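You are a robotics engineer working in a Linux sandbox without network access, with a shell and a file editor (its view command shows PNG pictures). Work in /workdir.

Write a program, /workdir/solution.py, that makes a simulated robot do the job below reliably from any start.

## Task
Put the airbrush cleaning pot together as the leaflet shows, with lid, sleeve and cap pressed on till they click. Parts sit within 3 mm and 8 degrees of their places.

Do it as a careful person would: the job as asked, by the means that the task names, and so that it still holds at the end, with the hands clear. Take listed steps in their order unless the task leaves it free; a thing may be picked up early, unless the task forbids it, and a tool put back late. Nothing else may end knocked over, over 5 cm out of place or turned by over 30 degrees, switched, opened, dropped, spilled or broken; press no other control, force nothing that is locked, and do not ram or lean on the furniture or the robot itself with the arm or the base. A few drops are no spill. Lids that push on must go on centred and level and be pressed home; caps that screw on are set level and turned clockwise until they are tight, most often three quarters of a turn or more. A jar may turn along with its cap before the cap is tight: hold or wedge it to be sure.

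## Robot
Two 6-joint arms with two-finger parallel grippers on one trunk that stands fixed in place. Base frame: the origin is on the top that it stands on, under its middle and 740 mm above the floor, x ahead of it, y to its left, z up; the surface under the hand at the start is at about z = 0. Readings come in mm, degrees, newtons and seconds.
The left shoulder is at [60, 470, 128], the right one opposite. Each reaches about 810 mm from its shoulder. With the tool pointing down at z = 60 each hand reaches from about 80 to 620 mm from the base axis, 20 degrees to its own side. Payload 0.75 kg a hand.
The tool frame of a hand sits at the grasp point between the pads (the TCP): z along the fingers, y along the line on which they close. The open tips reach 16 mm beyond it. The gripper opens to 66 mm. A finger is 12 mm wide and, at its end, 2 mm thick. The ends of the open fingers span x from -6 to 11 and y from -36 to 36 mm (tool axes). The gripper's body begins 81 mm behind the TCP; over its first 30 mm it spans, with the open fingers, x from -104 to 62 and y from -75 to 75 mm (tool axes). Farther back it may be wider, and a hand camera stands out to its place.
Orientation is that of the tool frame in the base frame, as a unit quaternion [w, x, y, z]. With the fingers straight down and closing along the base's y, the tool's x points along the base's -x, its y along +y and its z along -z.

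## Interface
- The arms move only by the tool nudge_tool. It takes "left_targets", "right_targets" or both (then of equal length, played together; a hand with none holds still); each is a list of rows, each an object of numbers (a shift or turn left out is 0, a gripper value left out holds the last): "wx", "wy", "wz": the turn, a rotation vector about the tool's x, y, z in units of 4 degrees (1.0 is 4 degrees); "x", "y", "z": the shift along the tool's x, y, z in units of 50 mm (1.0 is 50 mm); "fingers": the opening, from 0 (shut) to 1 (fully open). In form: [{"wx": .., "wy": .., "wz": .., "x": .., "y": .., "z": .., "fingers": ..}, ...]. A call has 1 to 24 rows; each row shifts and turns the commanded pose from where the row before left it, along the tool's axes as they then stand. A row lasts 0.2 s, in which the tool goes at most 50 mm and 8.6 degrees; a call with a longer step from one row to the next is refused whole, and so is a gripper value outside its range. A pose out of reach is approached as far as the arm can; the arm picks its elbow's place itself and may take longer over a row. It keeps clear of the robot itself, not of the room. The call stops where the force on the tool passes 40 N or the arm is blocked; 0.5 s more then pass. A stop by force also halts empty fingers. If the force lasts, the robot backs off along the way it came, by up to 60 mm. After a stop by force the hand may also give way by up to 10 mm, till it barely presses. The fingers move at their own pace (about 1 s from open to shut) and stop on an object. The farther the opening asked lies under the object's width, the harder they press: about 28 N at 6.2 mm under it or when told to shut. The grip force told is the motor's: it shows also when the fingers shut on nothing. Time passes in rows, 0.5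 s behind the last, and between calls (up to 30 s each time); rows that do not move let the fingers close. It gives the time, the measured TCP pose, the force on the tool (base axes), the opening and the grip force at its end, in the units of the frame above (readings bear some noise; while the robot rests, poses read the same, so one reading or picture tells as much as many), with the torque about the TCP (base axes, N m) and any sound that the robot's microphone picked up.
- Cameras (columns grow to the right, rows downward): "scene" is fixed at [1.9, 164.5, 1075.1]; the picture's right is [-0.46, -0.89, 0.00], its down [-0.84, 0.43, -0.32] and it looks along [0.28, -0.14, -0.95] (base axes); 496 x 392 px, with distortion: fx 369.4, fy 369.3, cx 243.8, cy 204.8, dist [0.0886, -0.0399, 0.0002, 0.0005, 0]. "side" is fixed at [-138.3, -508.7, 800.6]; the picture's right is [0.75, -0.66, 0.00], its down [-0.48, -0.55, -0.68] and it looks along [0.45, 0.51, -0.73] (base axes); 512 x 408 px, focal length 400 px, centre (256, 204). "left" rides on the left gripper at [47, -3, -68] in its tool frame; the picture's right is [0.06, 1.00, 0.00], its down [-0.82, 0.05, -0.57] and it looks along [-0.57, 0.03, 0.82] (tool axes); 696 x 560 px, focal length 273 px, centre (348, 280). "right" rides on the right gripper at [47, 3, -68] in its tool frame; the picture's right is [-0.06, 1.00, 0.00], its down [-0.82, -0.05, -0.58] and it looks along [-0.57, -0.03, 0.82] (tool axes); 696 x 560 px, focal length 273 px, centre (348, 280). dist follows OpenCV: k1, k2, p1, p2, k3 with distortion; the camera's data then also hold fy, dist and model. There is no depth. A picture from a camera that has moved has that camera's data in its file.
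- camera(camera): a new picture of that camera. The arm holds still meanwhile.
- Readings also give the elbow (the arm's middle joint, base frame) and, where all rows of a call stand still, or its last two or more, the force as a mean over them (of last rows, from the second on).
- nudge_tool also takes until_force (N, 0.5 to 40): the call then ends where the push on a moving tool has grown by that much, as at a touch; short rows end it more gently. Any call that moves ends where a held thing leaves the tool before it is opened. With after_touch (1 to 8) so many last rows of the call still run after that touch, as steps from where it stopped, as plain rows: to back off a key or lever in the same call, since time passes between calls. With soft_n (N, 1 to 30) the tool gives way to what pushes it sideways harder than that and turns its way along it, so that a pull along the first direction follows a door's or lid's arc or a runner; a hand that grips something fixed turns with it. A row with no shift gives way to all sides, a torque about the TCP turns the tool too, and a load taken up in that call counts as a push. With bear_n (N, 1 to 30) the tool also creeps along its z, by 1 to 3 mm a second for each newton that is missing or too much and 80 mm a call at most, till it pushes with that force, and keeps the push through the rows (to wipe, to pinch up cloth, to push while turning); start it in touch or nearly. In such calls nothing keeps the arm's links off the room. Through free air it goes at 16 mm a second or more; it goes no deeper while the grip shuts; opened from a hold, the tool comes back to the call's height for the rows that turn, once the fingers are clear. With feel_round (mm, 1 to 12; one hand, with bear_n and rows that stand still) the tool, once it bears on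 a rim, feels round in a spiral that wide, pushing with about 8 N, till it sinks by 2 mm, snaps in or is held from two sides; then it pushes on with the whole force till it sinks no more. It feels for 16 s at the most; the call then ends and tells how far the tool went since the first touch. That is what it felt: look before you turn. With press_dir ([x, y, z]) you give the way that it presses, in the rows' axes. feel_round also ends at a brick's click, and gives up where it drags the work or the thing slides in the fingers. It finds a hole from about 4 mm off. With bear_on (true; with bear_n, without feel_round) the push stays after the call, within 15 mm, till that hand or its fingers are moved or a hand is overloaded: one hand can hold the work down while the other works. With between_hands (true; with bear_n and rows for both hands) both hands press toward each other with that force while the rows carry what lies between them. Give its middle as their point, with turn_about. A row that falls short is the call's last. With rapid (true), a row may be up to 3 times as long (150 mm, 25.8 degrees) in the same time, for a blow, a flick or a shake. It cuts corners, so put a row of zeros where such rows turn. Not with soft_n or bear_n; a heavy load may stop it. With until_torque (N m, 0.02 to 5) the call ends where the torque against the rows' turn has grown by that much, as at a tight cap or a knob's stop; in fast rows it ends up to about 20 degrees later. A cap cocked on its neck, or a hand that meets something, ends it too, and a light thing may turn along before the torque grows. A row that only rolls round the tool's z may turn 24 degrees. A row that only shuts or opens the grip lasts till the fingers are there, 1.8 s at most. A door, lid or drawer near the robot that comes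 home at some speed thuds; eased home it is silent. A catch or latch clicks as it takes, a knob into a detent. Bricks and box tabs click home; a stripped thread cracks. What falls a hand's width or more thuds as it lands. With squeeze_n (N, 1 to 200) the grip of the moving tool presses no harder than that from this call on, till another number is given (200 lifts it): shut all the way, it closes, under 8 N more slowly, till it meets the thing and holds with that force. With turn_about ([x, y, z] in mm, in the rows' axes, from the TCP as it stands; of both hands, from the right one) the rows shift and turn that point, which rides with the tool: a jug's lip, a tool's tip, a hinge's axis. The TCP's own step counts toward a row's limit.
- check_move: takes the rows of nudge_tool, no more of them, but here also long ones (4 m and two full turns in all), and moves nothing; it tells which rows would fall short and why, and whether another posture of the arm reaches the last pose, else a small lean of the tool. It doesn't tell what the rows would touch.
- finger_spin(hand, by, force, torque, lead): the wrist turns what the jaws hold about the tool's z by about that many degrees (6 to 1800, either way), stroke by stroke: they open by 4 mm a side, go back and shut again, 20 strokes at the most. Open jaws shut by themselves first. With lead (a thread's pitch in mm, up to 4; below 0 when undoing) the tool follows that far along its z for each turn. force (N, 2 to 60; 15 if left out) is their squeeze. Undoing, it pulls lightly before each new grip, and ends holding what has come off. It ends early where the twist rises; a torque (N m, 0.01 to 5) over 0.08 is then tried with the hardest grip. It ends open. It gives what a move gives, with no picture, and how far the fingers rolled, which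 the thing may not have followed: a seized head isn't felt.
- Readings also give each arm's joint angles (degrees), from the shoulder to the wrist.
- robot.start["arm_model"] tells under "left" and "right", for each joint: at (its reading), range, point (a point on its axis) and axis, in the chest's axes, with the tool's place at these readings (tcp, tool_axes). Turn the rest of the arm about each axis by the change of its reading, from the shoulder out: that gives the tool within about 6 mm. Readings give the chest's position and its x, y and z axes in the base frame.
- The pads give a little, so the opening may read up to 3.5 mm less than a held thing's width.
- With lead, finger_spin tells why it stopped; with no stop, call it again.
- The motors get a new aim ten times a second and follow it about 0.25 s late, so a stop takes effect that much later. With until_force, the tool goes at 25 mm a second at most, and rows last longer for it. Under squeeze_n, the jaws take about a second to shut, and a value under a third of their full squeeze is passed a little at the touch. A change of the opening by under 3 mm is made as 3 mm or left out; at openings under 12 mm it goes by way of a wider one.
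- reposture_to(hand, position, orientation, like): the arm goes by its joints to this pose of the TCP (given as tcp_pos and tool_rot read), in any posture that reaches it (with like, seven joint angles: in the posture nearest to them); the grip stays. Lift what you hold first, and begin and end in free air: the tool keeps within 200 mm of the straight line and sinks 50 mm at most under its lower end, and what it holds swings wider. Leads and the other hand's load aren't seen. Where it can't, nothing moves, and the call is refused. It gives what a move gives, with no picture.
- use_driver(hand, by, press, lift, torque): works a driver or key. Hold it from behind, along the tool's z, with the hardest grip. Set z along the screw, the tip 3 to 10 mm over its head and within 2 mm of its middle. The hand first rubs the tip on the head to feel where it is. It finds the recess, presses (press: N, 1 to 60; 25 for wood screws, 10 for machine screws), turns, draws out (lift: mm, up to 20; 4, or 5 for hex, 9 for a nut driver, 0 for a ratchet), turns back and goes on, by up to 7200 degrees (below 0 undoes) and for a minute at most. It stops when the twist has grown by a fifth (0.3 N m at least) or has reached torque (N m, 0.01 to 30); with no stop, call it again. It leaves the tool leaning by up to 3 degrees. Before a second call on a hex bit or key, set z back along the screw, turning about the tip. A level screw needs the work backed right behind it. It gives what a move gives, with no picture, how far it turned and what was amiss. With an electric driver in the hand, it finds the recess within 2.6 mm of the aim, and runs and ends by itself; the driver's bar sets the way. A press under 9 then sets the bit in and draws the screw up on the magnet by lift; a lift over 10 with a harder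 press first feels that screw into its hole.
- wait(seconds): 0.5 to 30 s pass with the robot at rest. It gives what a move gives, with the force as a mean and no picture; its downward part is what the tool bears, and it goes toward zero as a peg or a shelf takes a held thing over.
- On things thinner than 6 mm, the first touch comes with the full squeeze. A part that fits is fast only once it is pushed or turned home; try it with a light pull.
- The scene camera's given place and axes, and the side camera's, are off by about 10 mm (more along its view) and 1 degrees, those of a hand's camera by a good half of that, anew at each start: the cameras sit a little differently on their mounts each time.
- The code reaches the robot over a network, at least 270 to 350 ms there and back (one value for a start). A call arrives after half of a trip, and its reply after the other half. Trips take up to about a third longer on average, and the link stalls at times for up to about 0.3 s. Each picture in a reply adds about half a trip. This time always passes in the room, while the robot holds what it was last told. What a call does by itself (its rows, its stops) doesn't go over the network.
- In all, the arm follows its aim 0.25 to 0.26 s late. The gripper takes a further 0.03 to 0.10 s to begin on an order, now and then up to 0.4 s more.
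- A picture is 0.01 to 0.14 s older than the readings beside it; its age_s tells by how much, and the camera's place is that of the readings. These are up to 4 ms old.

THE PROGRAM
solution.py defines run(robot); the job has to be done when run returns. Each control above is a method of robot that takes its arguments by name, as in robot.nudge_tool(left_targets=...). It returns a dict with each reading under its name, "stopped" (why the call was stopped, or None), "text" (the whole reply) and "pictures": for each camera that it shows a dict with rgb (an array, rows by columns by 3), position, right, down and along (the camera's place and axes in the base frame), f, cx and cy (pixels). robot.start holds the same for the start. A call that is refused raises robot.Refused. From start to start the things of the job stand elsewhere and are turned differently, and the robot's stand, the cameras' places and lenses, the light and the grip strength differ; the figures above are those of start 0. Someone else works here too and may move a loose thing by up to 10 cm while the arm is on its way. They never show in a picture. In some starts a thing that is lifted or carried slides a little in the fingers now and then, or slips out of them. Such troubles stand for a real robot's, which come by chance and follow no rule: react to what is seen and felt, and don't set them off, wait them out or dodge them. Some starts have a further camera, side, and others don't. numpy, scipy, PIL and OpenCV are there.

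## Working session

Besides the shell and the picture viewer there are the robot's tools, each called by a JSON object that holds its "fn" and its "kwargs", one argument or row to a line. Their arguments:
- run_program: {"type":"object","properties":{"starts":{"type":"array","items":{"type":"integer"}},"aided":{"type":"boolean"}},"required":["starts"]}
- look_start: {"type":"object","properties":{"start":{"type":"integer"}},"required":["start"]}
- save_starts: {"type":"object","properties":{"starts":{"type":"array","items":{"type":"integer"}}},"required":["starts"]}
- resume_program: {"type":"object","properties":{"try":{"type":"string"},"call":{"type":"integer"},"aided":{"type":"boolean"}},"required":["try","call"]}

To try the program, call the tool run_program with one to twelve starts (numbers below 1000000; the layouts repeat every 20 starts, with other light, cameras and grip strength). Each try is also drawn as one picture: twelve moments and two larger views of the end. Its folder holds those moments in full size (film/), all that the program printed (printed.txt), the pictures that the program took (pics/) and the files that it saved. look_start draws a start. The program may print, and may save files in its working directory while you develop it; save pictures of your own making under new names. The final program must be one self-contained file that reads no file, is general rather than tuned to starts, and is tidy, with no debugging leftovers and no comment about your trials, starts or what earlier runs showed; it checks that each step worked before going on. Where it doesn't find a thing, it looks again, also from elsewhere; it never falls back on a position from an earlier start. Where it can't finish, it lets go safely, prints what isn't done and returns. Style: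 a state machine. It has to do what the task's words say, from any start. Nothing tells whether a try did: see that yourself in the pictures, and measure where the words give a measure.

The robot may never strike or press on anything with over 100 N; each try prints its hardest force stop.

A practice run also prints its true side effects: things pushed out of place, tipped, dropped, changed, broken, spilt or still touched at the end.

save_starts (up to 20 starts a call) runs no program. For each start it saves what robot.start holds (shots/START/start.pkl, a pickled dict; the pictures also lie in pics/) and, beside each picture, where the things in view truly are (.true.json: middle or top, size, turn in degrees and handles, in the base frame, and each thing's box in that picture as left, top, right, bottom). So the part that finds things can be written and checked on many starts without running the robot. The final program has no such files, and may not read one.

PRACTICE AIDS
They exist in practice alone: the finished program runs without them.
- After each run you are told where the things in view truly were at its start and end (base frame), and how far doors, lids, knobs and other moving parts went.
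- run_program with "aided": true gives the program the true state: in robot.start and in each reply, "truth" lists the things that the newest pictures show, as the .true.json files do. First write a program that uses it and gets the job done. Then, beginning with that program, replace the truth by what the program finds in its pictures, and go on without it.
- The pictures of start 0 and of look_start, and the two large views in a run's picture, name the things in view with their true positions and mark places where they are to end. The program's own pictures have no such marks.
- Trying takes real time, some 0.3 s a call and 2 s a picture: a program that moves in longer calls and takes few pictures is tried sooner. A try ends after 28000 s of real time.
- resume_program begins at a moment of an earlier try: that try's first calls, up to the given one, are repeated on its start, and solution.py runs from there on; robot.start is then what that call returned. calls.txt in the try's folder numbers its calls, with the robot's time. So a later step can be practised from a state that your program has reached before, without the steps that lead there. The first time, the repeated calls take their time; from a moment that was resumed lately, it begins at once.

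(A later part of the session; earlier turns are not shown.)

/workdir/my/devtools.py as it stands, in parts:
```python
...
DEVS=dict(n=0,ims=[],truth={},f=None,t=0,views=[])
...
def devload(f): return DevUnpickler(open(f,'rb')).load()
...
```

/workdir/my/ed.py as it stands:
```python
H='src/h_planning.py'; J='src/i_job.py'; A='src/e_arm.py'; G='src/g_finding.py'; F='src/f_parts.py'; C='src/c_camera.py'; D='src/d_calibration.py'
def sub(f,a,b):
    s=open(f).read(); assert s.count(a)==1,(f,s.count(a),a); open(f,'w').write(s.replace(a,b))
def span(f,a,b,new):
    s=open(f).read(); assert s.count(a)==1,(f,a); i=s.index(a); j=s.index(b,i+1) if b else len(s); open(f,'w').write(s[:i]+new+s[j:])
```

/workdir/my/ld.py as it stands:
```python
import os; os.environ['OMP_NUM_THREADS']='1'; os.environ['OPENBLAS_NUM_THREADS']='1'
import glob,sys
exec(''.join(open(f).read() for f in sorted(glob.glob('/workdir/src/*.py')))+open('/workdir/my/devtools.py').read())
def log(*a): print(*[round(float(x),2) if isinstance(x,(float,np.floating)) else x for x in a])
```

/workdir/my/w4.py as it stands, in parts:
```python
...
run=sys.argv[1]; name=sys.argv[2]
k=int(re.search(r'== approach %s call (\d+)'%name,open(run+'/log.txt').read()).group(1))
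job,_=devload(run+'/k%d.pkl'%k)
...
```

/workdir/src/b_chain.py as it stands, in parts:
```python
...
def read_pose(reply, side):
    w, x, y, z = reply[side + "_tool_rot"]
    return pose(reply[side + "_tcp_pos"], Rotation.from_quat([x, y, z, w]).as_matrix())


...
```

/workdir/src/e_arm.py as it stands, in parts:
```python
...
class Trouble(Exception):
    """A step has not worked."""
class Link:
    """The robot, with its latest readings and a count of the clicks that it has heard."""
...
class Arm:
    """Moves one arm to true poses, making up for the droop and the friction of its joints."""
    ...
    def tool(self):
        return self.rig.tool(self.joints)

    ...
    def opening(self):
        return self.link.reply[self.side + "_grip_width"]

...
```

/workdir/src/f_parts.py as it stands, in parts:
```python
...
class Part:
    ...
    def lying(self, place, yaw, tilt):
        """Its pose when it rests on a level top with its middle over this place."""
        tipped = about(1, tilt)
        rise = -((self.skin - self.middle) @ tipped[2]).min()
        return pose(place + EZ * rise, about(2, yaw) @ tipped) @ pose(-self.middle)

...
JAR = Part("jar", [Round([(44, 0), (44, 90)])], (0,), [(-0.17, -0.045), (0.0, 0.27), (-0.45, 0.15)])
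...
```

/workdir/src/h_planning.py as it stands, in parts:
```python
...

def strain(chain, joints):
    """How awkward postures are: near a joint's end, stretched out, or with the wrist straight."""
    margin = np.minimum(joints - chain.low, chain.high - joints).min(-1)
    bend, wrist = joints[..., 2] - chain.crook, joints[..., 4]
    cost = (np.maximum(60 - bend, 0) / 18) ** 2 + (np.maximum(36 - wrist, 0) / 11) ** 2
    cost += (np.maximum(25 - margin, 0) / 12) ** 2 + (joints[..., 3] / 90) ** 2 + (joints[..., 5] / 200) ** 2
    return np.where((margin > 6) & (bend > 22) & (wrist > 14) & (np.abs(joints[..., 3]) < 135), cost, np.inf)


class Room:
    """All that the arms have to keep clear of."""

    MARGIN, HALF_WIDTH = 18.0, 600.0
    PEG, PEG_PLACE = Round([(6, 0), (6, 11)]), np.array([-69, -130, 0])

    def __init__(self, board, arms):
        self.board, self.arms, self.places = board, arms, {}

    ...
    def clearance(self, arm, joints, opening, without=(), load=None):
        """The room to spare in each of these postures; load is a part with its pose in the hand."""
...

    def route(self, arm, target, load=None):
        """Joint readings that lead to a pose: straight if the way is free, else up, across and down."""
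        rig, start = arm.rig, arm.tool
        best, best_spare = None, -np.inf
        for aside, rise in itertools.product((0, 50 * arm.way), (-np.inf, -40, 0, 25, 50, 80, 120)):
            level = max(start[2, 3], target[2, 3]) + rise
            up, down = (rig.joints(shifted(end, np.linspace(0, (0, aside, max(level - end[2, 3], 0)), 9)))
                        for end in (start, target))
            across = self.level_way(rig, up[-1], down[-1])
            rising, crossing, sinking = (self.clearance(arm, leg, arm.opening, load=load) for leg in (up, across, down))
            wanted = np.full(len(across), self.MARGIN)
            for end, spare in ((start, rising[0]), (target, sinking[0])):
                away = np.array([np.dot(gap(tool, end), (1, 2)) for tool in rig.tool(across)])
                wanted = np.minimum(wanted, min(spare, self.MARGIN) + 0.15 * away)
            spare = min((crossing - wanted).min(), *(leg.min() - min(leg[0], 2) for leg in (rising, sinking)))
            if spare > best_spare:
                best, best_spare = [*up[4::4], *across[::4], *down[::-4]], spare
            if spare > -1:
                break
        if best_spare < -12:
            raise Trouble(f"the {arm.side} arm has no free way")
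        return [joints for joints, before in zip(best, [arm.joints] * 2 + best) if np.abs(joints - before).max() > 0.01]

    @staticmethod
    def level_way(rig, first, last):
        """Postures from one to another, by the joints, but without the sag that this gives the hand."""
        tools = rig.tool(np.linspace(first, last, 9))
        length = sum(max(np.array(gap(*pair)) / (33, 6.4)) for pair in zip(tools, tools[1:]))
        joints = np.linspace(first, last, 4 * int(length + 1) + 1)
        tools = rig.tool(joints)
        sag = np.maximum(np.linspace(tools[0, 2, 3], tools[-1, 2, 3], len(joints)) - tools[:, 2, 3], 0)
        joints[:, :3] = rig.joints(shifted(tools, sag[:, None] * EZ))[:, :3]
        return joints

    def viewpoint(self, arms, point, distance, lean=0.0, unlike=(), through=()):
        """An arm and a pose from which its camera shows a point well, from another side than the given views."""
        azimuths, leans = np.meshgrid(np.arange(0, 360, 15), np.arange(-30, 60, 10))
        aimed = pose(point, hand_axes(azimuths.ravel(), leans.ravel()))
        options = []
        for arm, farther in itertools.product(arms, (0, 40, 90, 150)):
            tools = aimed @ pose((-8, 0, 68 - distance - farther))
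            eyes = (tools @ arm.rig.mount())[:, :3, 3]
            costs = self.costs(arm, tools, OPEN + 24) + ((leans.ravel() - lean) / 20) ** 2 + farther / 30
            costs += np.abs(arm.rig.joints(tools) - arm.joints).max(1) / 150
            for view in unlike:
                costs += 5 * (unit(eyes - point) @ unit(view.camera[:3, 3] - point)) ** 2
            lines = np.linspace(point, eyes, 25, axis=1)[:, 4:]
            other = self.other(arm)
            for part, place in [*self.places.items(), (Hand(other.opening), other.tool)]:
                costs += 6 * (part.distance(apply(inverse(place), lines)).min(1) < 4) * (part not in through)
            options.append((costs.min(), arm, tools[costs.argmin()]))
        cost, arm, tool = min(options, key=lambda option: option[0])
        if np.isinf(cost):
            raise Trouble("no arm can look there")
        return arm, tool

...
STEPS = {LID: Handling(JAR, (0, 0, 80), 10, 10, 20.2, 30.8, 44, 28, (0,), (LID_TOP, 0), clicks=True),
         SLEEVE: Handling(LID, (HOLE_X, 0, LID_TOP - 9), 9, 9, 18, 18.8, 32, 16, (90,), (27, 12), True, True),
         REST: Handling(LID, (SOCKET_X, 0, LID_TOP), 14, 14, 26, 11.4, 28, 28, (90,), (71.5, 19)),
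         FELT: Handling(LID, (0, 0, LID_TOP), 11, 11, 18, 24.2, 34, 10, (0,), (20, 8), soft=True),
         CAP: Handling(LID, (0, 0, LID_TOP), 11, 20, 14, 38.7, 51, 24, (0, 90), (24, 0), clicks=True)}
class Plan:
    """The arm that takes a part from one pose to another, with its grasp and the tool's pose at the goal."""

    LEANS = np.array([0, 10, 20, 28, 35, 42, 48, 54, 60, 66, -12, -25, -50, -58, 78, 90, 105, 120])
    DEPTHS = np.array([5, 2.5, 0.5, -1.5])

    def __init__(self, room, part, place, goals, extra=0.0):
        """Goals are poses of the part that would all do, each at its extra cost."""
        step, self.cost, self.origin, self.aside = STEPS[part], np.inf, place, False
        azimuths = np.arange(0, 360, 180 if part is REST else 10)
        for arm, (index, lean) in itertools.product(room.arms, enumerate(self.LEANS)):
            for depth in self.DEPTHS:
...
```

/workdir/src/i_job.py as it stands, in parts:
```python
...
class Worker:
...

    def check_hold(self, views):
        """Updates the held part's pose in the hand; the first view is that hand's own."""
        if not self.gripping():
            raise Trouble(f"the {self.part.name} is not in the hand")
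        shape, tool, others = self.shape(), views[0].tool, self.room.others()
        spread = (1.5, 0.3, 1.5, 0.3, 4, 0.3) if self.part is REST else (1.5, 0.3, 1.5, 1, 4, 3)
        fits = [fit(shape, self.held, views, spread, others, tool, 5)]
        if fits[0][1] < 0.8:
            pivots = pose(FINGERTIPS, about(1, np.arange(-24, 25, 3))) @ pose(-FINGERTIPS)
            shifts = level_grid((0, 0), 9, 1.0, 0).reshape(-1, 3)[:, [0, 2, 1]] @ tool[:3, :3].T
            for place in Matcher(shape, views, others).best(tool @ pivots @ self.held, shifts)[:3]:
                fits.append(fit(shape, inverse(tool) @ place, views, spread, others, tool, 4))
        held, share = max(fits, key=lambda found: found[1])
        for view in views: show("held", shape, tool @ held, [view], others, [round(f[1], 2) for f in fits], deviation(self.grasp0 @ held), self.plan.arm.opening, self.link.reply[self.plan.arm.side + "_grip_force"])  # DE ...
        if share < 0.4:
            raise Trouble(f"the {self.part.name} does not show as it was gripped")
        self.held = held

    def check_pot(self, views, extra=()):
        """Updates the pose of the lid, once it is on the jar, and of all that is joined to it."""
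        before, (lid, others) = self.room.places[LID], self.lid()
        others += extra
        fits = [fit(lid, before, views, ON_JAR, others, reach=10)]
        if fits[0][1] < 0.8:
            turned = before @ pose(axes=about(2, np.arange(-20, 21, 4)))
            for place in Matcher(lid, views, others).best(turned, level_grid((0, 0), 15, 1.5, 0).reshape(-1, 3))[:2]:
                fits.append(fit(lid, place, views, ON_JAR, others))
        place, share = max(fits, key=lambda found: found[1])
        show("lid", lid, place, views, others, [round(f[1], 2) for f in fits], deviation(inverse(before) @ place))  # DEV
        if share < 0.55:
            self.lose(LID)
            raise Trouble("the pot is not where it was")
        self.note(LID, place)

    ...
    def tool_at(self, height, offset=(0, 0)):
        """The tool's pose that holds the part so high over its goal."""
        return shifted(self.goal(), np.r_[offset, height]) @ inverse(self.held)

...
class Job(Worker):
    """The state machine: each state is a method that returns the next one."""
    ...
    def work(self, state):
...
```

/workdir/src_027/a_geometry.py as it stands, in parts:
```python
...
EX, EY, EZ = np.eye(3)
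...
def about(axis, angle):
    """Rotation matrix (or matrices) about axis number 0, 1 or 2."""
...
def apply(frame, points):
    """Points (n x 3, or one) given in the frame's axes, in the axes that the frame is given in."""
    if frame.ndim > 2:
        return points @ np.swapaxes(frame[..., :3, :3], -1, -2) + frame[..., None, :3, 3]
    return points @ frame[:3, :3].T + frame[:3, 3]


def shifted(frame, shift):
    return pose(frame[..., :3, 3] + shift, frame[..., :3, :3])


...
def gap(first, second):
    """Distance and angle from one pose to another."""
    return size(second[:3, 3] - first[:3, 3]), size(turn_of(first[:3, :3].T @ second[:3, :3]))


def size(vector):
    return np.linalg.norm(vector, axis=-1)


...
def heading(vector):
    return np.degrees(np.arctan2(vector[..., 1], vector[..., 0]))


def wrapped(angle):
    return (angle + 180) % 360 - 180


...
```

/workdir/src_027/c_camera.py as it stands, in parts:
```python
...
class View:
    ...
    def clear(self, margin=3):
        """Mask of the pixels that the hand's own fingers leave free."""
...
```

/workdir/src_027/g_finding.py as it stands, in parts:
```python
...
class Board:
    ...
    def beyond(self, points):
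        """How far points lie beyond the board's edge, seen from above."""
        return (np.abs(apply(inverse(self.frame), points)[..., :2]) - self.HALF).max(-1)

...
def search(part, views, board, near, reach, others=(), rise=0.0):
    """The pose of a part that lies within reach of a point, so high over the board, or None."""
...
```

View /workdir/pics/g1.png

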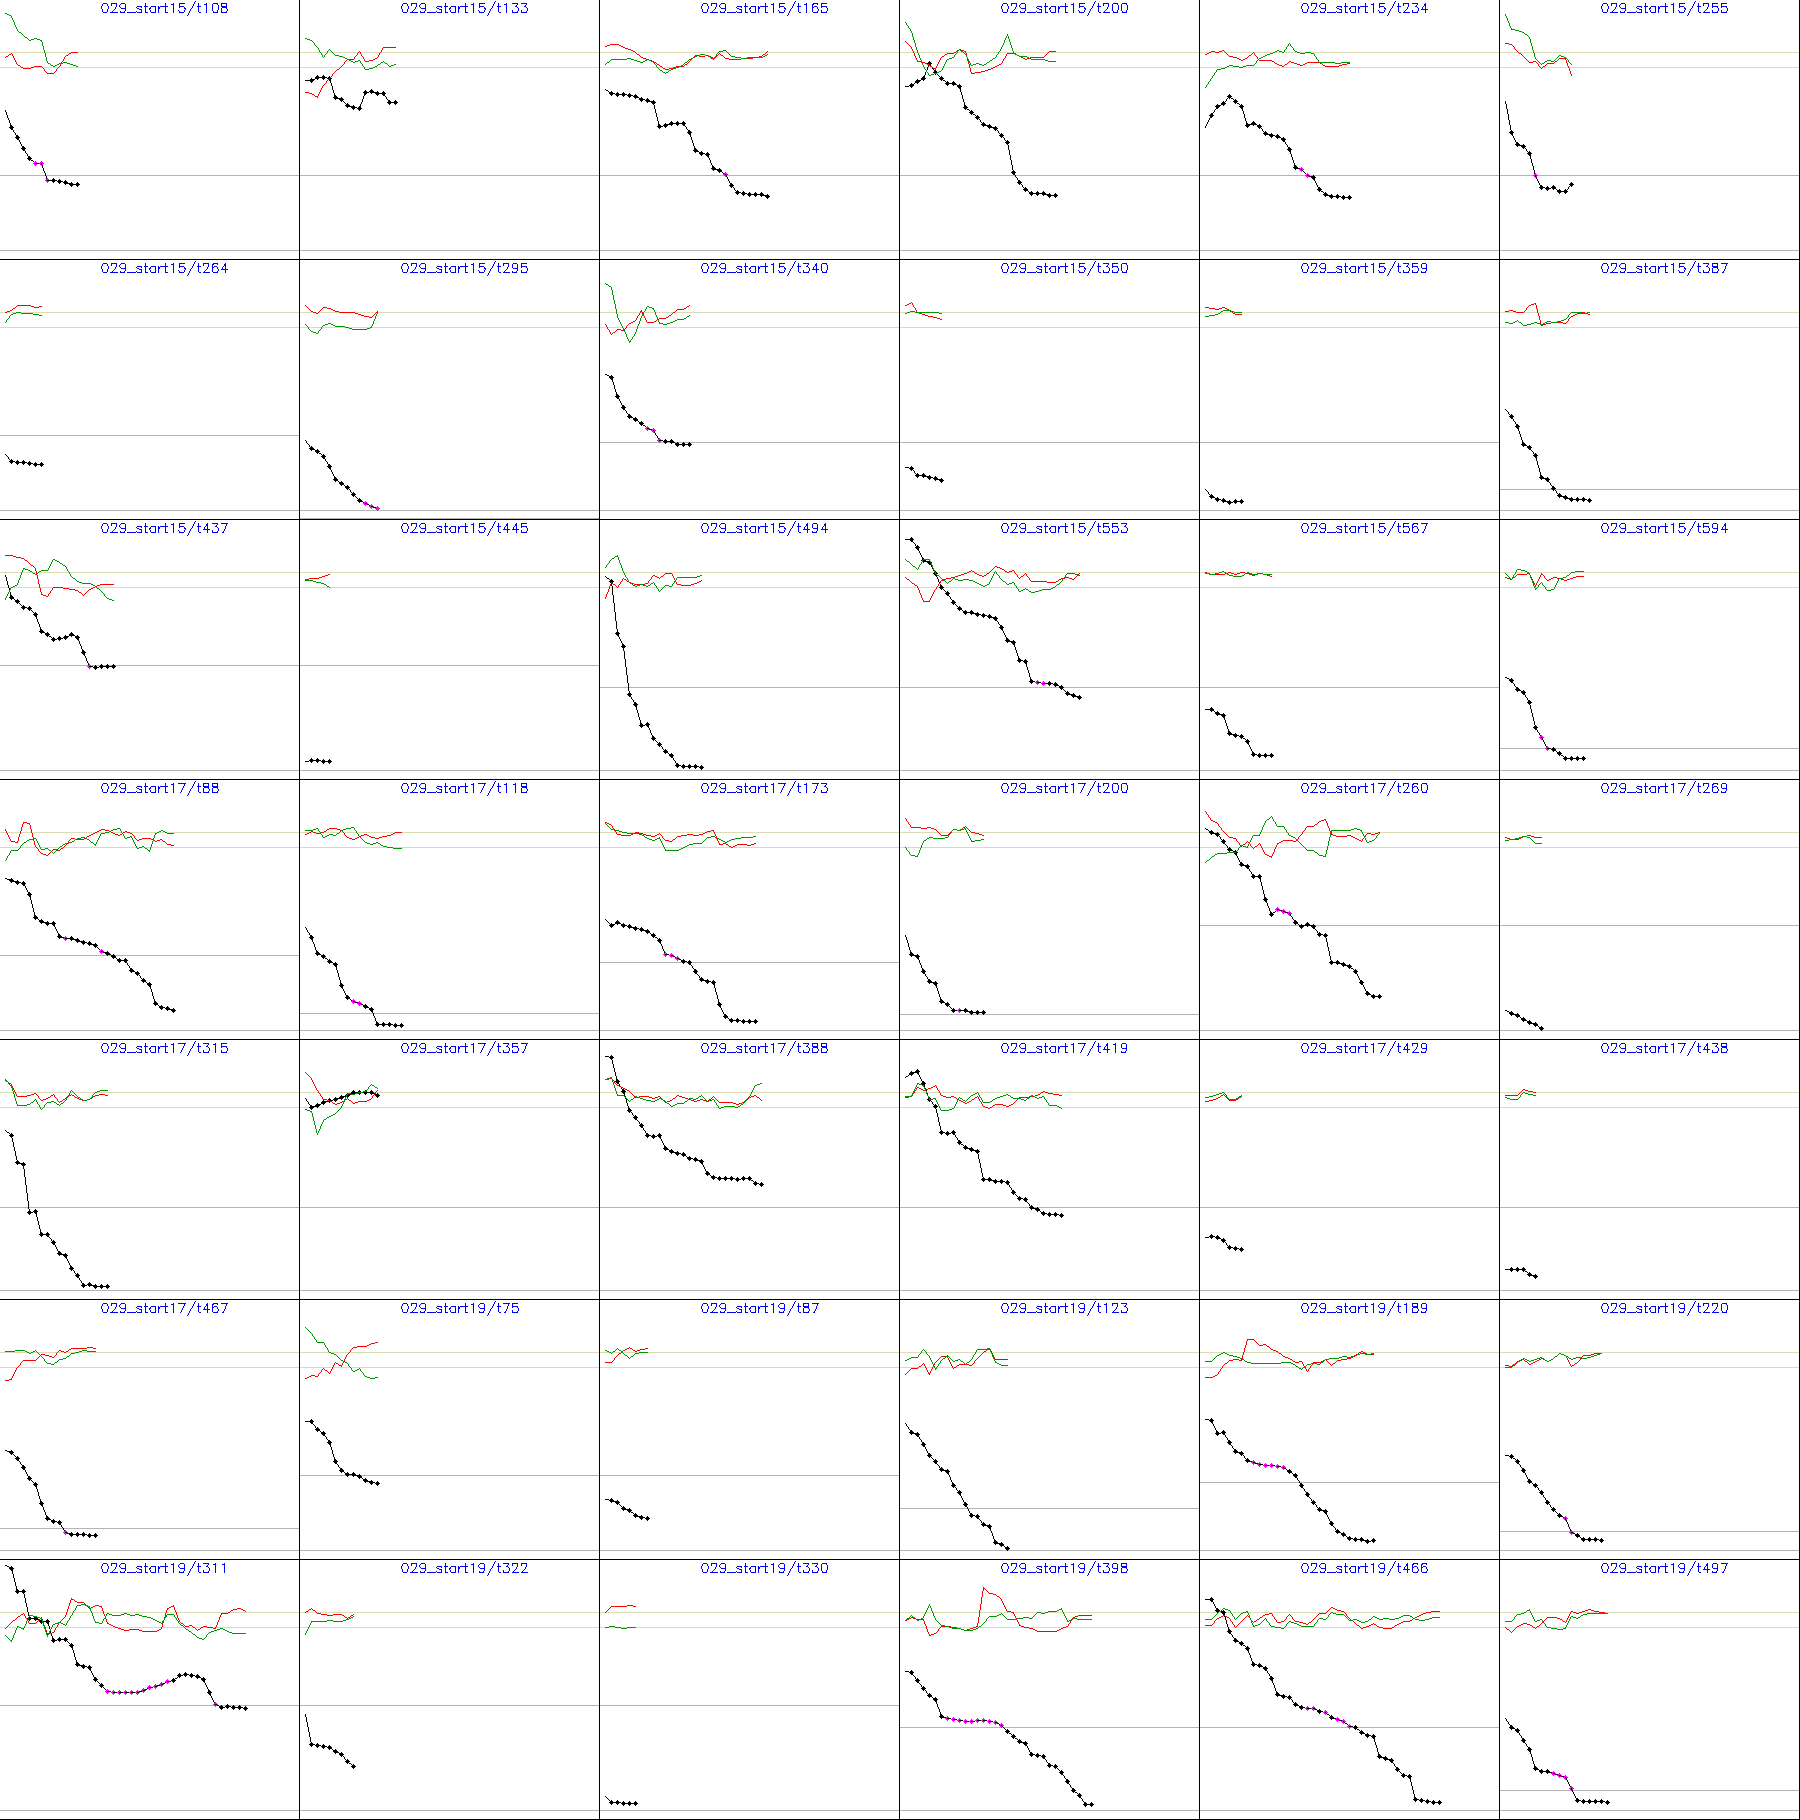

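```bash
cd /workdir; python - <<'E'
exec(open('my/ed.py').read())
span(H,'    def route(self, arm, target, load=None):','    def viewpoint(','''    def route(self, arm, target, load=None):
        """Joint readings that lead to a pose: straight if the way is free, else up, across in a bow, and down."""
        rig, start = arm.rig, arm.tool
        best, best_spare = None, -np.inf
        bows = np.array([(0, 0, 0), (50, 0, 0), (0, 70 * arm.way, 0), (100, 0, 0), (-50, 0, 0)])
        for bow, rise in itertools.product(bows, (-np.inf, -40, 0, 25, 50, 80, 120)):
            level = max(start[2, 3], target[2, 3]) + rise
            up, down = (rig.joints(shifted(end, np.linspace(0, EZ * max(level - end[2, 3], 0), 9)))
                        for end in (start, target))
            across = self.level_way(rig, up[-1], down[-1], bow)
            rising, crossing, sinking = (self.clearance(arm, leg, arm.opening, load=load) for leg in (up, across, down))
            wanted = np.full(len(across), self.MARGIN)
            for end, spare in ((start, rising[0]), (target, sinking[0])):
                away = np.array([np.dot(gap(tool, end), (1, 2)) for tool in rig.tool(across)])
                wanted = np.minimum(wanted, min(spare, self.MARGIN) + 0.15 * away)
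            spare = min((crossing - wanted).min(), *(leg.min() - min(leg[0], 2) for leg in (rising, sinking)))
            if spare > best_spare:
                best, best_spare = [*up[4::4], *across[::4], *down[::-4]], spare
            if spare > -1:
                break
        if best_spare < -12:
            raise Trouble(f"the {arm.side} arm has no free way")
        return [joints for joints, before in zip(best, [arm.joints] * 2 + best) if np.abs(joints - before).max() > 0.01]

    @staticmethod
    def level_way(rig, first, last, bow):
        """Postures from one to another, by the joints, but with this bow in place of the sag that they give."""
        tools = rig.tool(np.linspace(first, last, 9))
        length = sum(max(np.array(gap(*pair)) / (33, 6.4)) for pair in zip(tools, tools[1:])) + size(bow) / 33
        shares = np.linspace(0, 1, 4 * int(length + 1) + 1)[:, None]
        joints = first + shares * (last - first)
        tools = rig.tool(joints)
        sag = np.maximum(np.linspace(tools[0, 2, 3], tools[-1, 2, 3], len(joints)) - tools[:, 2, 3], 0)
        joints[:, :3] = rig.joints(shifted(tools, sag[:, None] * EZ + np.sin(np.pi * shares) * bow))[:, :3]
        return joints

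''')
sub(H,'78, 90, 105, 120])','78, 90, 105, 120, 135, 150])')
E
cat > my/w5.py <<'E'
exec(open('my/lv.py').read())
import time
job,_=devload('runs/029_start19/k242.pkl'); room=job.room; arm=job.plan.arm
t=time.time();P=np.array(room.route(arm,job.tool_at(40),(job.part,job.held))); print(time.time()-t)
print(np.c_[arm.rig.tool(P)[:,:3,3],room.clearance(arm,P,arm.opening,load=(job.part,job.held)),P])
E
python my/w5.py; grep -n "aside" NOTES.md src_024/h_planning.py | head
```

```text
0.7676398754119873
[[ 191.28  252.58  104.9    62.01  -89.14   -8.24  135.34   42.47   71.06   55.45]
 [ 191.28  252.58  141.7    39.15  -89.15  -12.68  131.44   41.     77.21   61.27]
 [ 191.28  252.58  141.7    39.15  -89.15  -12.68  131.44   41.     77.21   61.27]
 [ 200.87  237.79  143.12   50.77  -84.66  -10.46  126.94   37.73   75.69   60.21]
 [ 211.52  220.17  144.81   53.    -80.63   -7.89  122.19   34.47   74.17   59.16]
 [ 223.2   200.08  146.76   44.6   -77.07   -5.05  117.22   31.2    72.65   58.1 ]
 [ 235.74  177.97  148.96   45.74  -73.96   -2.01  112.07   27.93   71.13   57.05]
 [ 248.89  154.28  151.44   45.01  -71.27    1.18  106.79   24.67   69.61   55.99]
 [ 262.31  129.45  154.19   49.67  -68.98    4.47  101.41   21.4    68.09   54.94]
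 [ 275.64  103.93  157.23   61.76  -67.05    7.81   96.     18.13   66.57   53.88]
 [ 288.49   78.11  160.55   78.41  -65.44   11.15   90.61   14.87   65.05   52.83]
 [ 300.51   52.39  164.11   97.12  -64.11   14.47   85.29   11.6    63.53   51.77]
 [ 311.36   27.12  167.85   86.07  -63.04   17.72   80.1     8.34   62.01   50.72]
 [ 320.74    2.64  171.7    74.72  -62.2    20.87   75.11    5.07   60.48   49.66]
 [ 328.44  -20.75  175.53   65.09  -61.56   23.88   70.39    1.8    58.96   48.61]
 [ 334.31  -42.76  179.19   57.24  -61.09   26.73   66.01   -1.46   57.44   47.55]
 [ 338.27  -63.15  182.5    51.14  -60.77   29.38   62.05   -4.73   55.92   46.5 ]
 [ 340.34  -81.71  185.28   46.72  -60.58   31.77   58.59   -8.     54.4    45.44]
 [ 340.62  -98.27  187.33   36.99  -60.49   33.89   55.72  -11.26   52.88   44.39]
 [ 339.29 -112.73  188.44   25.76  -60.48   35.7    53.51  -14.53   51.36   43.33]
 [ 336.62 -125.05  188.49   25.53  -60.53   37.18   51.99  -17.79   49.84   42.28]
 [ 332.97 -135.23  187.38   24.73  -60.61   38.34   51.17  -21.06   48.32   41.22]
 [ 328.74 -143.38  185.1    22.87  -60.69   39.18   51.03  -24.33   46.8    40.17]
 [ 324.38 -149.61  181.7    20.    -60.76   39.76   51.48  -27.59   45.28   39.11]
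 [ 324.38 -149.61  181.7    20.    -60.76   39.76   51.48  -27.59   45.28   39.11]]
src_024/h_planning.py:215:        step, self.cost, self.origin, self.aside = STEPS[part], np.inf, place, False
src_024/h_planning.py:245:        self.goal, self.aside = self.origin, True
src_024/h_planning.py:266:        relay.aside = True
```

```bash
cd /workdir; cat > my/dry.py <<'E'
"""dry.py FIRST LAST [drop] : plans the whole job on shuffled layouts, with perception and physics mocked"""
exec(open('my/lv.py').read())
import time,re,json
OUT=[]
def log(*a): OUT.append(' '.join(str(round(float(x),1)) if isinstance(x,(float,np.floating)) else str(x) for x in a))
def checkpoint(job,state): job.state=state.__name__
def show(*a,**k): pass
def truth(j): pass
def put(arm,q):
    T=arm.chain.tool(q); x,y,z,w=Rotation.from_matrix(T[:3,:3]).as_quat()
    arm.link.reply[arm.side+'_tcp_pos']=T[:3,3]; arm.link.reply[arm.side+'_tool_rot']=[w,x,y,z]
def follow(arm,path,pace=1,pause=1):
    if not len(path): return
    P=np.array(path); m=np.minimum(P-arm.chain.low,arm.chain.high-P).min()
    if m<2 or (P[:,2]-arm.chain.crook).min()<5 or P[:,4].min()<4 or len(P)>1 and np.abs(np.diff(P,axis=0)).max()>60: log('ODD',JOB.state,JOB.part and JOB.part.name,arm.side,m,(P[:,2]-arm.chain.crook).min(),P[:,4].min())
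    put(arm,P[-1])
def fingers(arm,opening,squeeze=200):
    if JOB.state=='pick' and opening==0: opening=STEPS[JOB.part].width*(.7 if STEPS[JOB.part].soft else .98)
    arm.link.reply[arm.side+'_grip_width']=min(opening,66)
class Fake:
    def __init__(s,arm): s.camera,s.tool=arm.camera,arm.tool
def lower(arm,target,*a,**k): put(arm,arm.rig.joints(target)); DEVS['trace']=[np.zeros(5)]; return np.zeros(3)
def push(arm,*a): arm.link.clicks+=1
Arm.follow=follow; Arm.fingers=fingers; Arm.look=lambda a:Fake(a); Arm.lower=Arm.settle=lower; Arm.push=push; Arm.relax=lambda a:None
Link.call=lambda *a,**k:None
for n in ('spot','check_hold','check_pot','measure'): setattr(Job,n,lambda *a,**k:None)
Job.proudness=lambda *a:0.
Job.MOST_TROUBLES=2
_print=print
def print(*a): log('P',*a)
files={}
for r in sorted(glob.glob('runs/02[679]_*')):
    m=re.search(r'== approach lid call (\d+)',open(r+'/log.txt').read())
    files[int(r.split('start')[1])]=r+'/k%s.pkl'%m.group(1)
for seed in range(int(sys.argv[1]),int(sys.argv[2])):
    rng=np.random.default_rng(seed); OUT.clear()
    JOB=job=devload(files[seed%20])[0]; room=job.room; job.lost={}
    if len(room.places)<6: continue
    for a in job.arms: a.shunned=[]
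    desc=[]
    for part in rng.choice(list(room.places),2,replace=False):
        old=room.places[part]
        for _ in range(300):
            d=about(2,rng.uniform(0,360))[:,0]*rng.uniform(30,100); c=apply(old,part.middle)+d; c[2]=12
            rad=lambda p:max(p.radius,p.height/2) if p is not JAR else 44
            if room.board.beyond(c)>-rad(part)-5: continue
            if min(size((apply(q,p.middle)-c)[:2])-rad(p)-rad(part) for p,q in room.places.items() if p is not part)<12: continue
            if size((apply(room.board.frame,room.PEG_PLACE)-c)[:2])<rad(part)+12: continue
            tilt=0 if old[2,2]>.5 else 90
            if len(sys.argv)>3: tilt=rng.choice(part.tilts)
            yaw=heading(old[:3,0] if old[2,2]>.5 else old[:3,2])+(rng.uniform(-180,180) if len(sys.argv)>3 else rng.uniform(-40,40))
            room.places[part]=part.lying(c,yaw,tilt); desc.append('%s %.0f,%.0f y%.0f t%d'%(part.name,*c[:2],wrapped(yaw),tilt)); break
    t=time.time(); job.work(job.find)
    plans=[l.split() for l in OUT if l.startswith('plan')]
    _print(seed,'%.0fs'%(time.time()-t),desc,*['%s:%s%s%s'%(p[1],p[2][0],p[3],'*'*(p[4]=='True')) for p in plans],flush=True)
    for l in OUT:
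        if l.startswith(('ODD','TROUBLE','P not')): _print('      ',job.state,l[:900],flush=True)
E
(python my/dry.py 0 20 > my/dry0.txt 2>&1 &) ; timeout 560 python my/dry.py 20 40 drop > my/dry1.txt 2>&1; cat my/dry0.txt my/dry1.txt
```

```text
0 4s ['felt 351,-96 y25 t0', 'rest 274,207 y-151 t90'] lid:l1.9 sleeve:r5.0 rest:l6.2 felt:r1.9 cap:r0.9
       finish ODD approach felt right -3.8 0.3 71.1
1 9s ['sleeve 340,-146 y-179 t90', 'rest 253,316 y158 t90'] lid:l1.5 sleeve:r5.4 rest:l10.1 felt:r2.2 cap:l0.9
       finish ODD carry cap left 7.6 0.1 91.2
2 5s ['lid 225,128 y-71 t0', 'felt 344,-146 y-36 t0'] lid:l1.8 sleeve:r5.3 rest:l6.3 felt:r2.2 cap:l1.3
3 11s ['jar 305,20 y19 t0', 'felt 274,208 y1 t0'] lid:l2.2 sleeve:r5.4 rest:l6.3 felt:l1.7 cap:r1.1
       finish ODD carry felt left 4.2 -0.5 77.2
4 12s ['rest 235,284 y-154 t90', 'cap 261,-132 y-2 t0'] lid:l2.0 sleeve:r20.0* sleeve:r4.9 rest:l6.7 felt:r1.4 cap:r0.7
5 7s ['felt 283,-99 y-36 t0', 'rest 243,256 y-125 t90'] lid:r2.4 sleeve:r0.7 rest:l7.0 felt:r1.3 cap:r0.8
6 6s ['sleeve 248,-266 y145 t90', 'rest 219,210 y-175 t90'] lid:l4.6 sleeve:r5.1 rest:l6.1 felt:r1.8 cap:r0.9
7 6s ['felt 351,-115 y-16 t0', 'rest 195,269 y-135 t90'] lid:l1.8 sleeve:r5.3 rest:l9.0 felt:r1.3 cap:r0.8
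8 5s ['lid 361,190 y-144 t0', 'rest 269,306 y173 t90'] lid:l2.1 sleeve:r5.2 rest:l7.0 felt:r2.2 cap:r1.1
9 6s ['sleeve 261,-286 y-101 t90', 'cap 277,-227 y33 t0'] lid:l2.1 sleeve:r5.6 rest:l6.3 felt:l1.9 cap:r1.0
10 3s ['cap 391,-161 y1 t0', 'rest 384,247 y-177 t90'] lid:l2.5 sleeve:r0.9 rest:l6.7 felt:l3.0 cap:r1.1
11 6s ['jar 186,-16 y-28 t0', 'cap 236,-164 y-30 t0'] lid:l1.6 sleeve:r7.9 rest:l7.3 felt:r1.4 cap:r0.6
12 4s ['rest 184,292 y-150 t90', 'lid 307,90 y93 t0'] lid:l3.9 sleeve:l5.3 rest:l6.2 felt:r1.2 cap:r1.5
13 5s ['felt 331,-229 y-34 t0', 'cap 355,-99 y-5 t0'] lid:r2.2 sleeve:r10.0 rest:l6.9 felt:r1.2 cap:r0.7
14 4s ['jar 316,-136 y11 t0', 'felt 250,-9 y17 t0'] lid:r2.8 sleeve:r11.8 rest:l6.0 felt:r1.2 cap:r0.8
15 7s ['felt 245,-89 y-3 t0', 'cap 392,-234 y28 t0'] lid:l6.1 sleeve:r10.0 rest:l6.1 felt:r1.4 cap:r0.8
16 4s ['sleeve 251,-231 y96 t90', 'rest 314,292 y-138 t90'] lid:l2.4 sleeve:r6.8 rest:l6.2 felt:r2.2 cap:r1.0
17 4s ['cap 275,-49 y19 t0', 'rest 344,286 y-156 t90'] lid:l2.5 sleeve:r7.7 rest:l6.4 felt:r2.6 cap:l1.5
18 3s ['sleeve 329,-59 y23 t0', 'felt 508,-179 y-30 t0'] lid:l4.2 sleeve:r1.3 rest:l6.4 felt:r2.4 cap:r1.3
19 16s ['cap 215,9 y-15 t0', 'sleeve 230,-271 y57 t90'] lid:r3.9 sleeve:r30.6* sleeve:l12.8 rest:l6.6 felt:r2.0 cap:r0.7
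       finish ODD carry sleeve left 7.9 -0.2 48.4
       finish ODD press sleeve left 7.2 -0.2 64.6
       finish ODD approach felt left 7.2 -0.2 65.6
20 5s ['lid 191,106 y169 t0', 'felt 270,-150 y-132 t0'] lid:l2.1 sleeve:r5.9 rest:l6.3 felt:r1.5 cap:r0.9
21 12s ['felt 258,-46 y165 t90', 'lid 374,168 y-100 t0'] lid:l1.5 sleeve:r6.0 rest:l6.5 felt:l10.2 cap:l0.9
       finish TROUBLE Trouble('the left arm has no free way') 
       finish ODD approach cap left 8.4 0.1 39.1
       finish ODD carry cap left 7.6 0.1 91.2
22 4s ['rest 274,282 y-126 t90', 'sleeve 232,-78 y29 t0'] lid:l1.8 sleeve:r0.9 rest:l6.2 felt:r2.2 cap:l1.3
23 9s ['felt 257,198 y55 t90', 'jar 325,42 y-16 t0'] lid:l2.0 sleeve:r5.3 rest:l6.3 felt:l6.0 cap:r1.4
24 13s ['lid 240,130 y103 t0', 'cap 322,-57 y-117 t0'] lid:l2.3 sleeve:r20.0* sleeve:r4.9 rest:l6.7 felt:r1.4 cap:r1.1
25 5s ['sleeve 193,-89 y-179 t0', 'jar 286,-208 y104 t0'] lid:r2.4 sleeve:r0.6 rest:l6.5 felt:r1.3 cap:r0.8
26 12s ['felt 423,-192 y20 t0', 'sleeve 316,-249 y-88 t180'] lid:l4.6 sleeve:r35.4* sleeve:l5.4 rest:l6.1 felt:r1.3 cap:r0.9
       finish ODD carry sleeve right 2.2 83.7 6.9
       finish ODD approach sleeve right 23.4 96.1 6.5
27 7s ['felt 308,-45 y130 t0', 'jar 233,-72 y-52 t0'] lid:l2.5 sleeve:r5.3 rest:l8.0 felt:r2.7 cap:r0.8
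       finish ODD carry felt right -5.3 0.2 72.6
28 4s ['cap 309,-195 y-162 t90', 'rest 380,279 y-65 t90'] lid:l2.0 sleeve:r5.2 rest:l5.9 felt:r2.2 cap:r4.4
29 6s ['felt 159,38 y-133 t90', 'jar 220,-48 y130 t0'] lid:l2.5 sleeve:r7.4 rest:l6.9
       finish TROUBLE Trouble('no grasp takes the felt to its place') 
       finish TROUBLE Trouble('no grasp takes the felt to its place') 
       finish P not done: felt, cap
30 4s ['jar 343,16 y-36 t0', 'lid 277,135 y-37 t0'] lid:l1.9 sleeve:r1.0 rest:l6.4 felt:l2.5 cap:r1.1
31 17s ['cap 175,-204 y64 t0', 'sleeve 296,-227 y-86 t180'] lid:l1.5 sleeve:r35.1* sleeve:r5.0 rest:l6.7 felt:r1.4 cap:r0.7
32 5s ['felt 244,-187 y67 t90', 'jar 228,-55 y15 t0'] lid:l3.0 sleeve:l6.2 rest:l7.1 felt:r15.1 cap:r0.8
33 7s ['sleeve 380,-293 y160 t90', 'felt 271,-196 y-93 t90'] lid:r2.2 sleeve:r5.6 rest:l6.9 felt:r6.4 cap:r0.6
34 13s ['cap 395,-144 y-6 t90', 'jar 306,-124 y-116 t0'] lid:r2.8 sleeve:r11.8 rest:l6.0 felt:r2.0
       finish ODD carry felt right 8.8 -0.4 72.1
       finish TROUBLE Trouble('no grasp takes the cap to its place') 
       finish TROUBLE Trouble('no grasp takes the cap to its place') 
       finish P not done: cap
35 5s ['jar 359,-110 y64 t0', 'sleeve 251,23 y141 t90'] lid:r4.9 sleeve:l7.2 rest:l6.1 felt:r1.3 cap:r0.7
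       finish ODD carry lid right 10.4 1.2 69.3
36 5s ['cap 345,-221 y66 t0', 'lid 242,164 y33 t0'] lid:l2.8 sleeve:r6.8 rest:l6.3 felt:r2.2 cap:r1.0
37 4s ['jar 368,66 y173 t0', 'felt 466,-149 y-141 t90'] lid:l1.8 sleeve:r7.6 rest:l6.5 felt:r10.8 cap:l1.8
38 3s ['sleeve 300,-85 y85 t0', 'lid 394,75 y29 t0'] lid:l5.4 sleeve:r1.4 rest:l6.4 felt:r2.4 cap:r1.3
39 6s ['rest 227,291 y-136 t90', 'felt 333,-31 y-97 t90'] lid:r3.9 sleeve:r5.0 rest:l6.4
       finish ODD release sleeve left 9.0 -0.2 49.5
       finish TROUBLE Trouble('no grasp takes the felt to its place') 
       finish TROUBLE Trouble('no grasp takes the felt to its place') 
       finish ODD finish felt left 9.0 -0.2 64.0
       finish P not done: felt, cap
```

```bash
cd /workdir; python - <<'E'
exec(open('my/ed.py').read())
span(H,'def strain(chain, joints):','class Room:','''def leeway(chain, joints):
    """How far postures are from a joint's end, from a stretched elbow and from a straight wrist."""
    return np.minimum(joints - chain.low, chain.high - joints).min(-1), joints[..., 2] - chain.crook, joints[..., 4]


def strain(chain, joints):
    """How awkward postures are."""
    margin, bend, wrist = leeway(chain, joints)
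    cost = (np.maximum(60 - bend, 0) / 18) ** 2 + (np.maximum(36 - wrist, 0) / 11) ** 2
    cost += (np.maximum(25 - margin, 0) / 12) ** 2 + (joints[..., 3] / 90) ** 2 + (joints[..., 5] / 200) ** 2
    return np.where((margin > 6) & (bend > 22) & (wrist > 14) & (np.abs(joints[..., 3]) < 135), cost, np.inf)


''')
span(H,'    def route(self, arm, target, load=None):','    def viewpoint(','''    def route(self, arm, target, load=None):
        """Joint readings that lead to a pose: straight if the way is free, else up, across in a bow, and down."""
        rig, start = arm.rig, arm.tool
        best, best_spare = None, -np.inf
        bows = np.array([(0, 0, 0), (50, 0, 0), (0, 70 * arm.way, 0), (0, 0, 50), (100, 0, 0), (-50, 0, 0), (0, 0, 100)])
        for bow, rise in itertools.product(bows, (-np.inf, -40, 0, 25, 50, 80, 120)):
            level = max(start[2, 3], target[2, 3]) + rise
            up, down = (self.upward(rig, end, level) for end in (start, target))
            across = self.level_way(rig, up[-1], down[-1], bow)
            rising, crossing, sinking = (self.clearance(arm, leg, arm.opening, load=load) for leg in (up, across, down))
            wanted = np.full(len(across), self.MARGIN)
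            for end, spare in ((start, rising[0]), (target, sinking[0])):
                away = np.array([np.dot(gap(tool, end), (1, 2)) for tool in rig.tool(across)])
                wanted = np.minimum(wanted, min(spare, self.MARGIN) + 0.15 * away)
            ease = self.ease(rig, across)
            spare = min((crossing - wanted).min(), 2 * (ease.min() - min(ease[0], ease[-1], 0)),
                        *(leg.min() - min(leg[0], 2) for leg in (rising, sinking)))
            if spare > best_spare:
                best, best_spare = [*up[4::4], *across[::4], *down[::-4]], spare
            if spare > -1:
                break
        if best_spare < -12:
            raise Trouble(f"the {arm.side} arm has no free way")
        return [joints for joints, before in zip(best, [arm.joints] * 2 + best) if np.abs(joints - before).max() > 0.01]

    @staticmethod
    def ease(rig, joints):
        """Above zero for postures that the arm can pass through."""
        return np.min(np.transpose(leeway(rig.chain, joints)) - (4, 14, 8), -1)

    def upward(self, rig, tool, level):
        """Nine postures that lift the tool to a level, or as far toward it as the arm goes."""
        for rise in np.linspace(max(level - tool[2, 3], 0), 0, 7):
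            joints = rig.joints(shifted(tool, np.linspace(0, EZ * rise, 9)))
            if self.ease(rig, joints).min() > 0:
                break
        return joints

    @staticmethod
    def level_way(rig, first, last, bow):
        """Postures from one to another, by the joints, but with this bow in place of the sag that they give."""
        tools = rig.tool(np.linspace(first, last, 9))
        length = sum(max(np.array(gap(*pair)) / (33, 6.4)) for pair in zip(tools, tools[1:])) + size(bow) / 33
        shares = np.linspace(0, 1, 4 * int(length + 1) + 1)[:, None]
        joints = first + shares * (last - first)
        tools = rig.tool(joints)
        sag = np.maximum(np.linspace(tools[0, 2, 3], tools[-1, 2, 3], len(joints)) - tools[:, 2, 3], 0)
        joints[:, :3] = rig.joints(shifted(tools, sag[:, None] * EZ + np.sin(np.pi * shares) * bow))[:, :3]
        return joints

''')
sub(H,'34, 10, (0,), (20, 8)','34, 10, (0, 90), (20, 8)')
E
(python my/dry.py 0 60 > my/dry0.txt 2>&1 &) ; timeout 560 python my/dry.py 20 70 drop > my/dry1.txt 2>&1; sleep 20; grep -c . my/dry0.txt my/dry1.txt; grep -h -B1 "^  " my/dry0.txt my/dry1.txt
```

```text
my/dry0.txt:63
my/dry1.txt:71
45 9s ['felt 249,-99 y24 t0', 'rest 162,214 y-151 t90'] lid:r2.4 sleeve:r0.7 rest:l7.1
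       finish TROUBLE Trouble('the left arm has no free way') 
       finish TROUBLE Trouble('the left arm has no free way') 
       finish P not done: rest, felt, cap
--
34 14s ['cap 395,-144 y-6 t90', 'jar 306,-124 y-116 t0'] lid:r2.8 sleeve:r11.8 rest:l6.0 felt:r2.0
       finish TROUBLE Trouble('no grasp takes the cap to its place') 
       finish TROUBLE Trouble('no grasp takes the cap to its place') 
       finish P not done: cap
--
46 12s ['cap 282,-76 y156 t0', 'sleeve 350,-270 y110 t180'] lid:l4.6 sleeve:r34.7* sleeve:l5.3 rest:l6.1 felt:r1.8 cap:r1.2
       finish ODD carry sleeve right -10.1 39.9 87.1
       finish ODD set_down sleeve right -15.0 34.5 107.1
       finish ODD set_down sleeve right -18.8 30.8 107.7
       finish ODD set_down sleeve right -16.0 34.3 108.8
       finish ODD approach sleeve right -9.2 39.7 97.9
47 31s ['jar 154,-36 y168 t0', 'felt 324,-30 y129 t90'] lid:l2.0 sleeve:r5.3 rest:l20.8* rest:r9.9 felt:r16.1 cap:r1.2
       finish ODD release felt right 1.9 45.6 123.4
--
59 14s ['rest 235,290 y82 t90', 'cap 236,1 y170 t90'] lid:r3.9 sleeve:r5.0 rest:l6.8 felt:r2.0 cap:r12.4
       finish TROUBLE Trouble('the right arm has no free way') 
       finish TROUBLE Trouble('the right arm has no free way') 
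       finish P not done: cap
--
61 14s ['sleeve 242,-292 y172 t180', 'cap 464,63 y61 t0'] lid:l1.5 sleeve:r34.5* sleeve:r5.2 rest:l6.5 felt:r2.2 cap:l1.2
       finish ODD carry sleeve right -5.3 78.9 82.5
       finish ODD set_down sleeve right -5.4 75.4 131.3
       finish ODD set_down sleeve right -6.3 70.5 131.8
       finish ODD set_down sleeve right -6.2 72.6 132.2
       finish ODD approach sleeve right -4.3 75.2 68.0
--
63 16s ['sleeve 237,-202 y73 t180', 'rest 263,283 y-168 t90'] lid:l3.1 sleeve:r34.7* sleeve:r5.0 rest:l6.4 felt:l2.3 cap:r1.2
       finish ODD set_down sleeve right 0.6 74.3 124.4
--
68 10s ['sleeve 384,-262 y158 t180', 'cap 234,-174 y-121 t0'] lid:l2.0 sleeve:r39.5* sleeve:l8.4 rest:l6.5 felt:r2.2 cap:r1.1
       finish ODD set_down sleeve right -1.9 59.4 84.4
       finish ODD set_down sleeve right -2.7 60.8 86.8
       finish ODD set_down sleeve right -0.5 64.7 88.1
```

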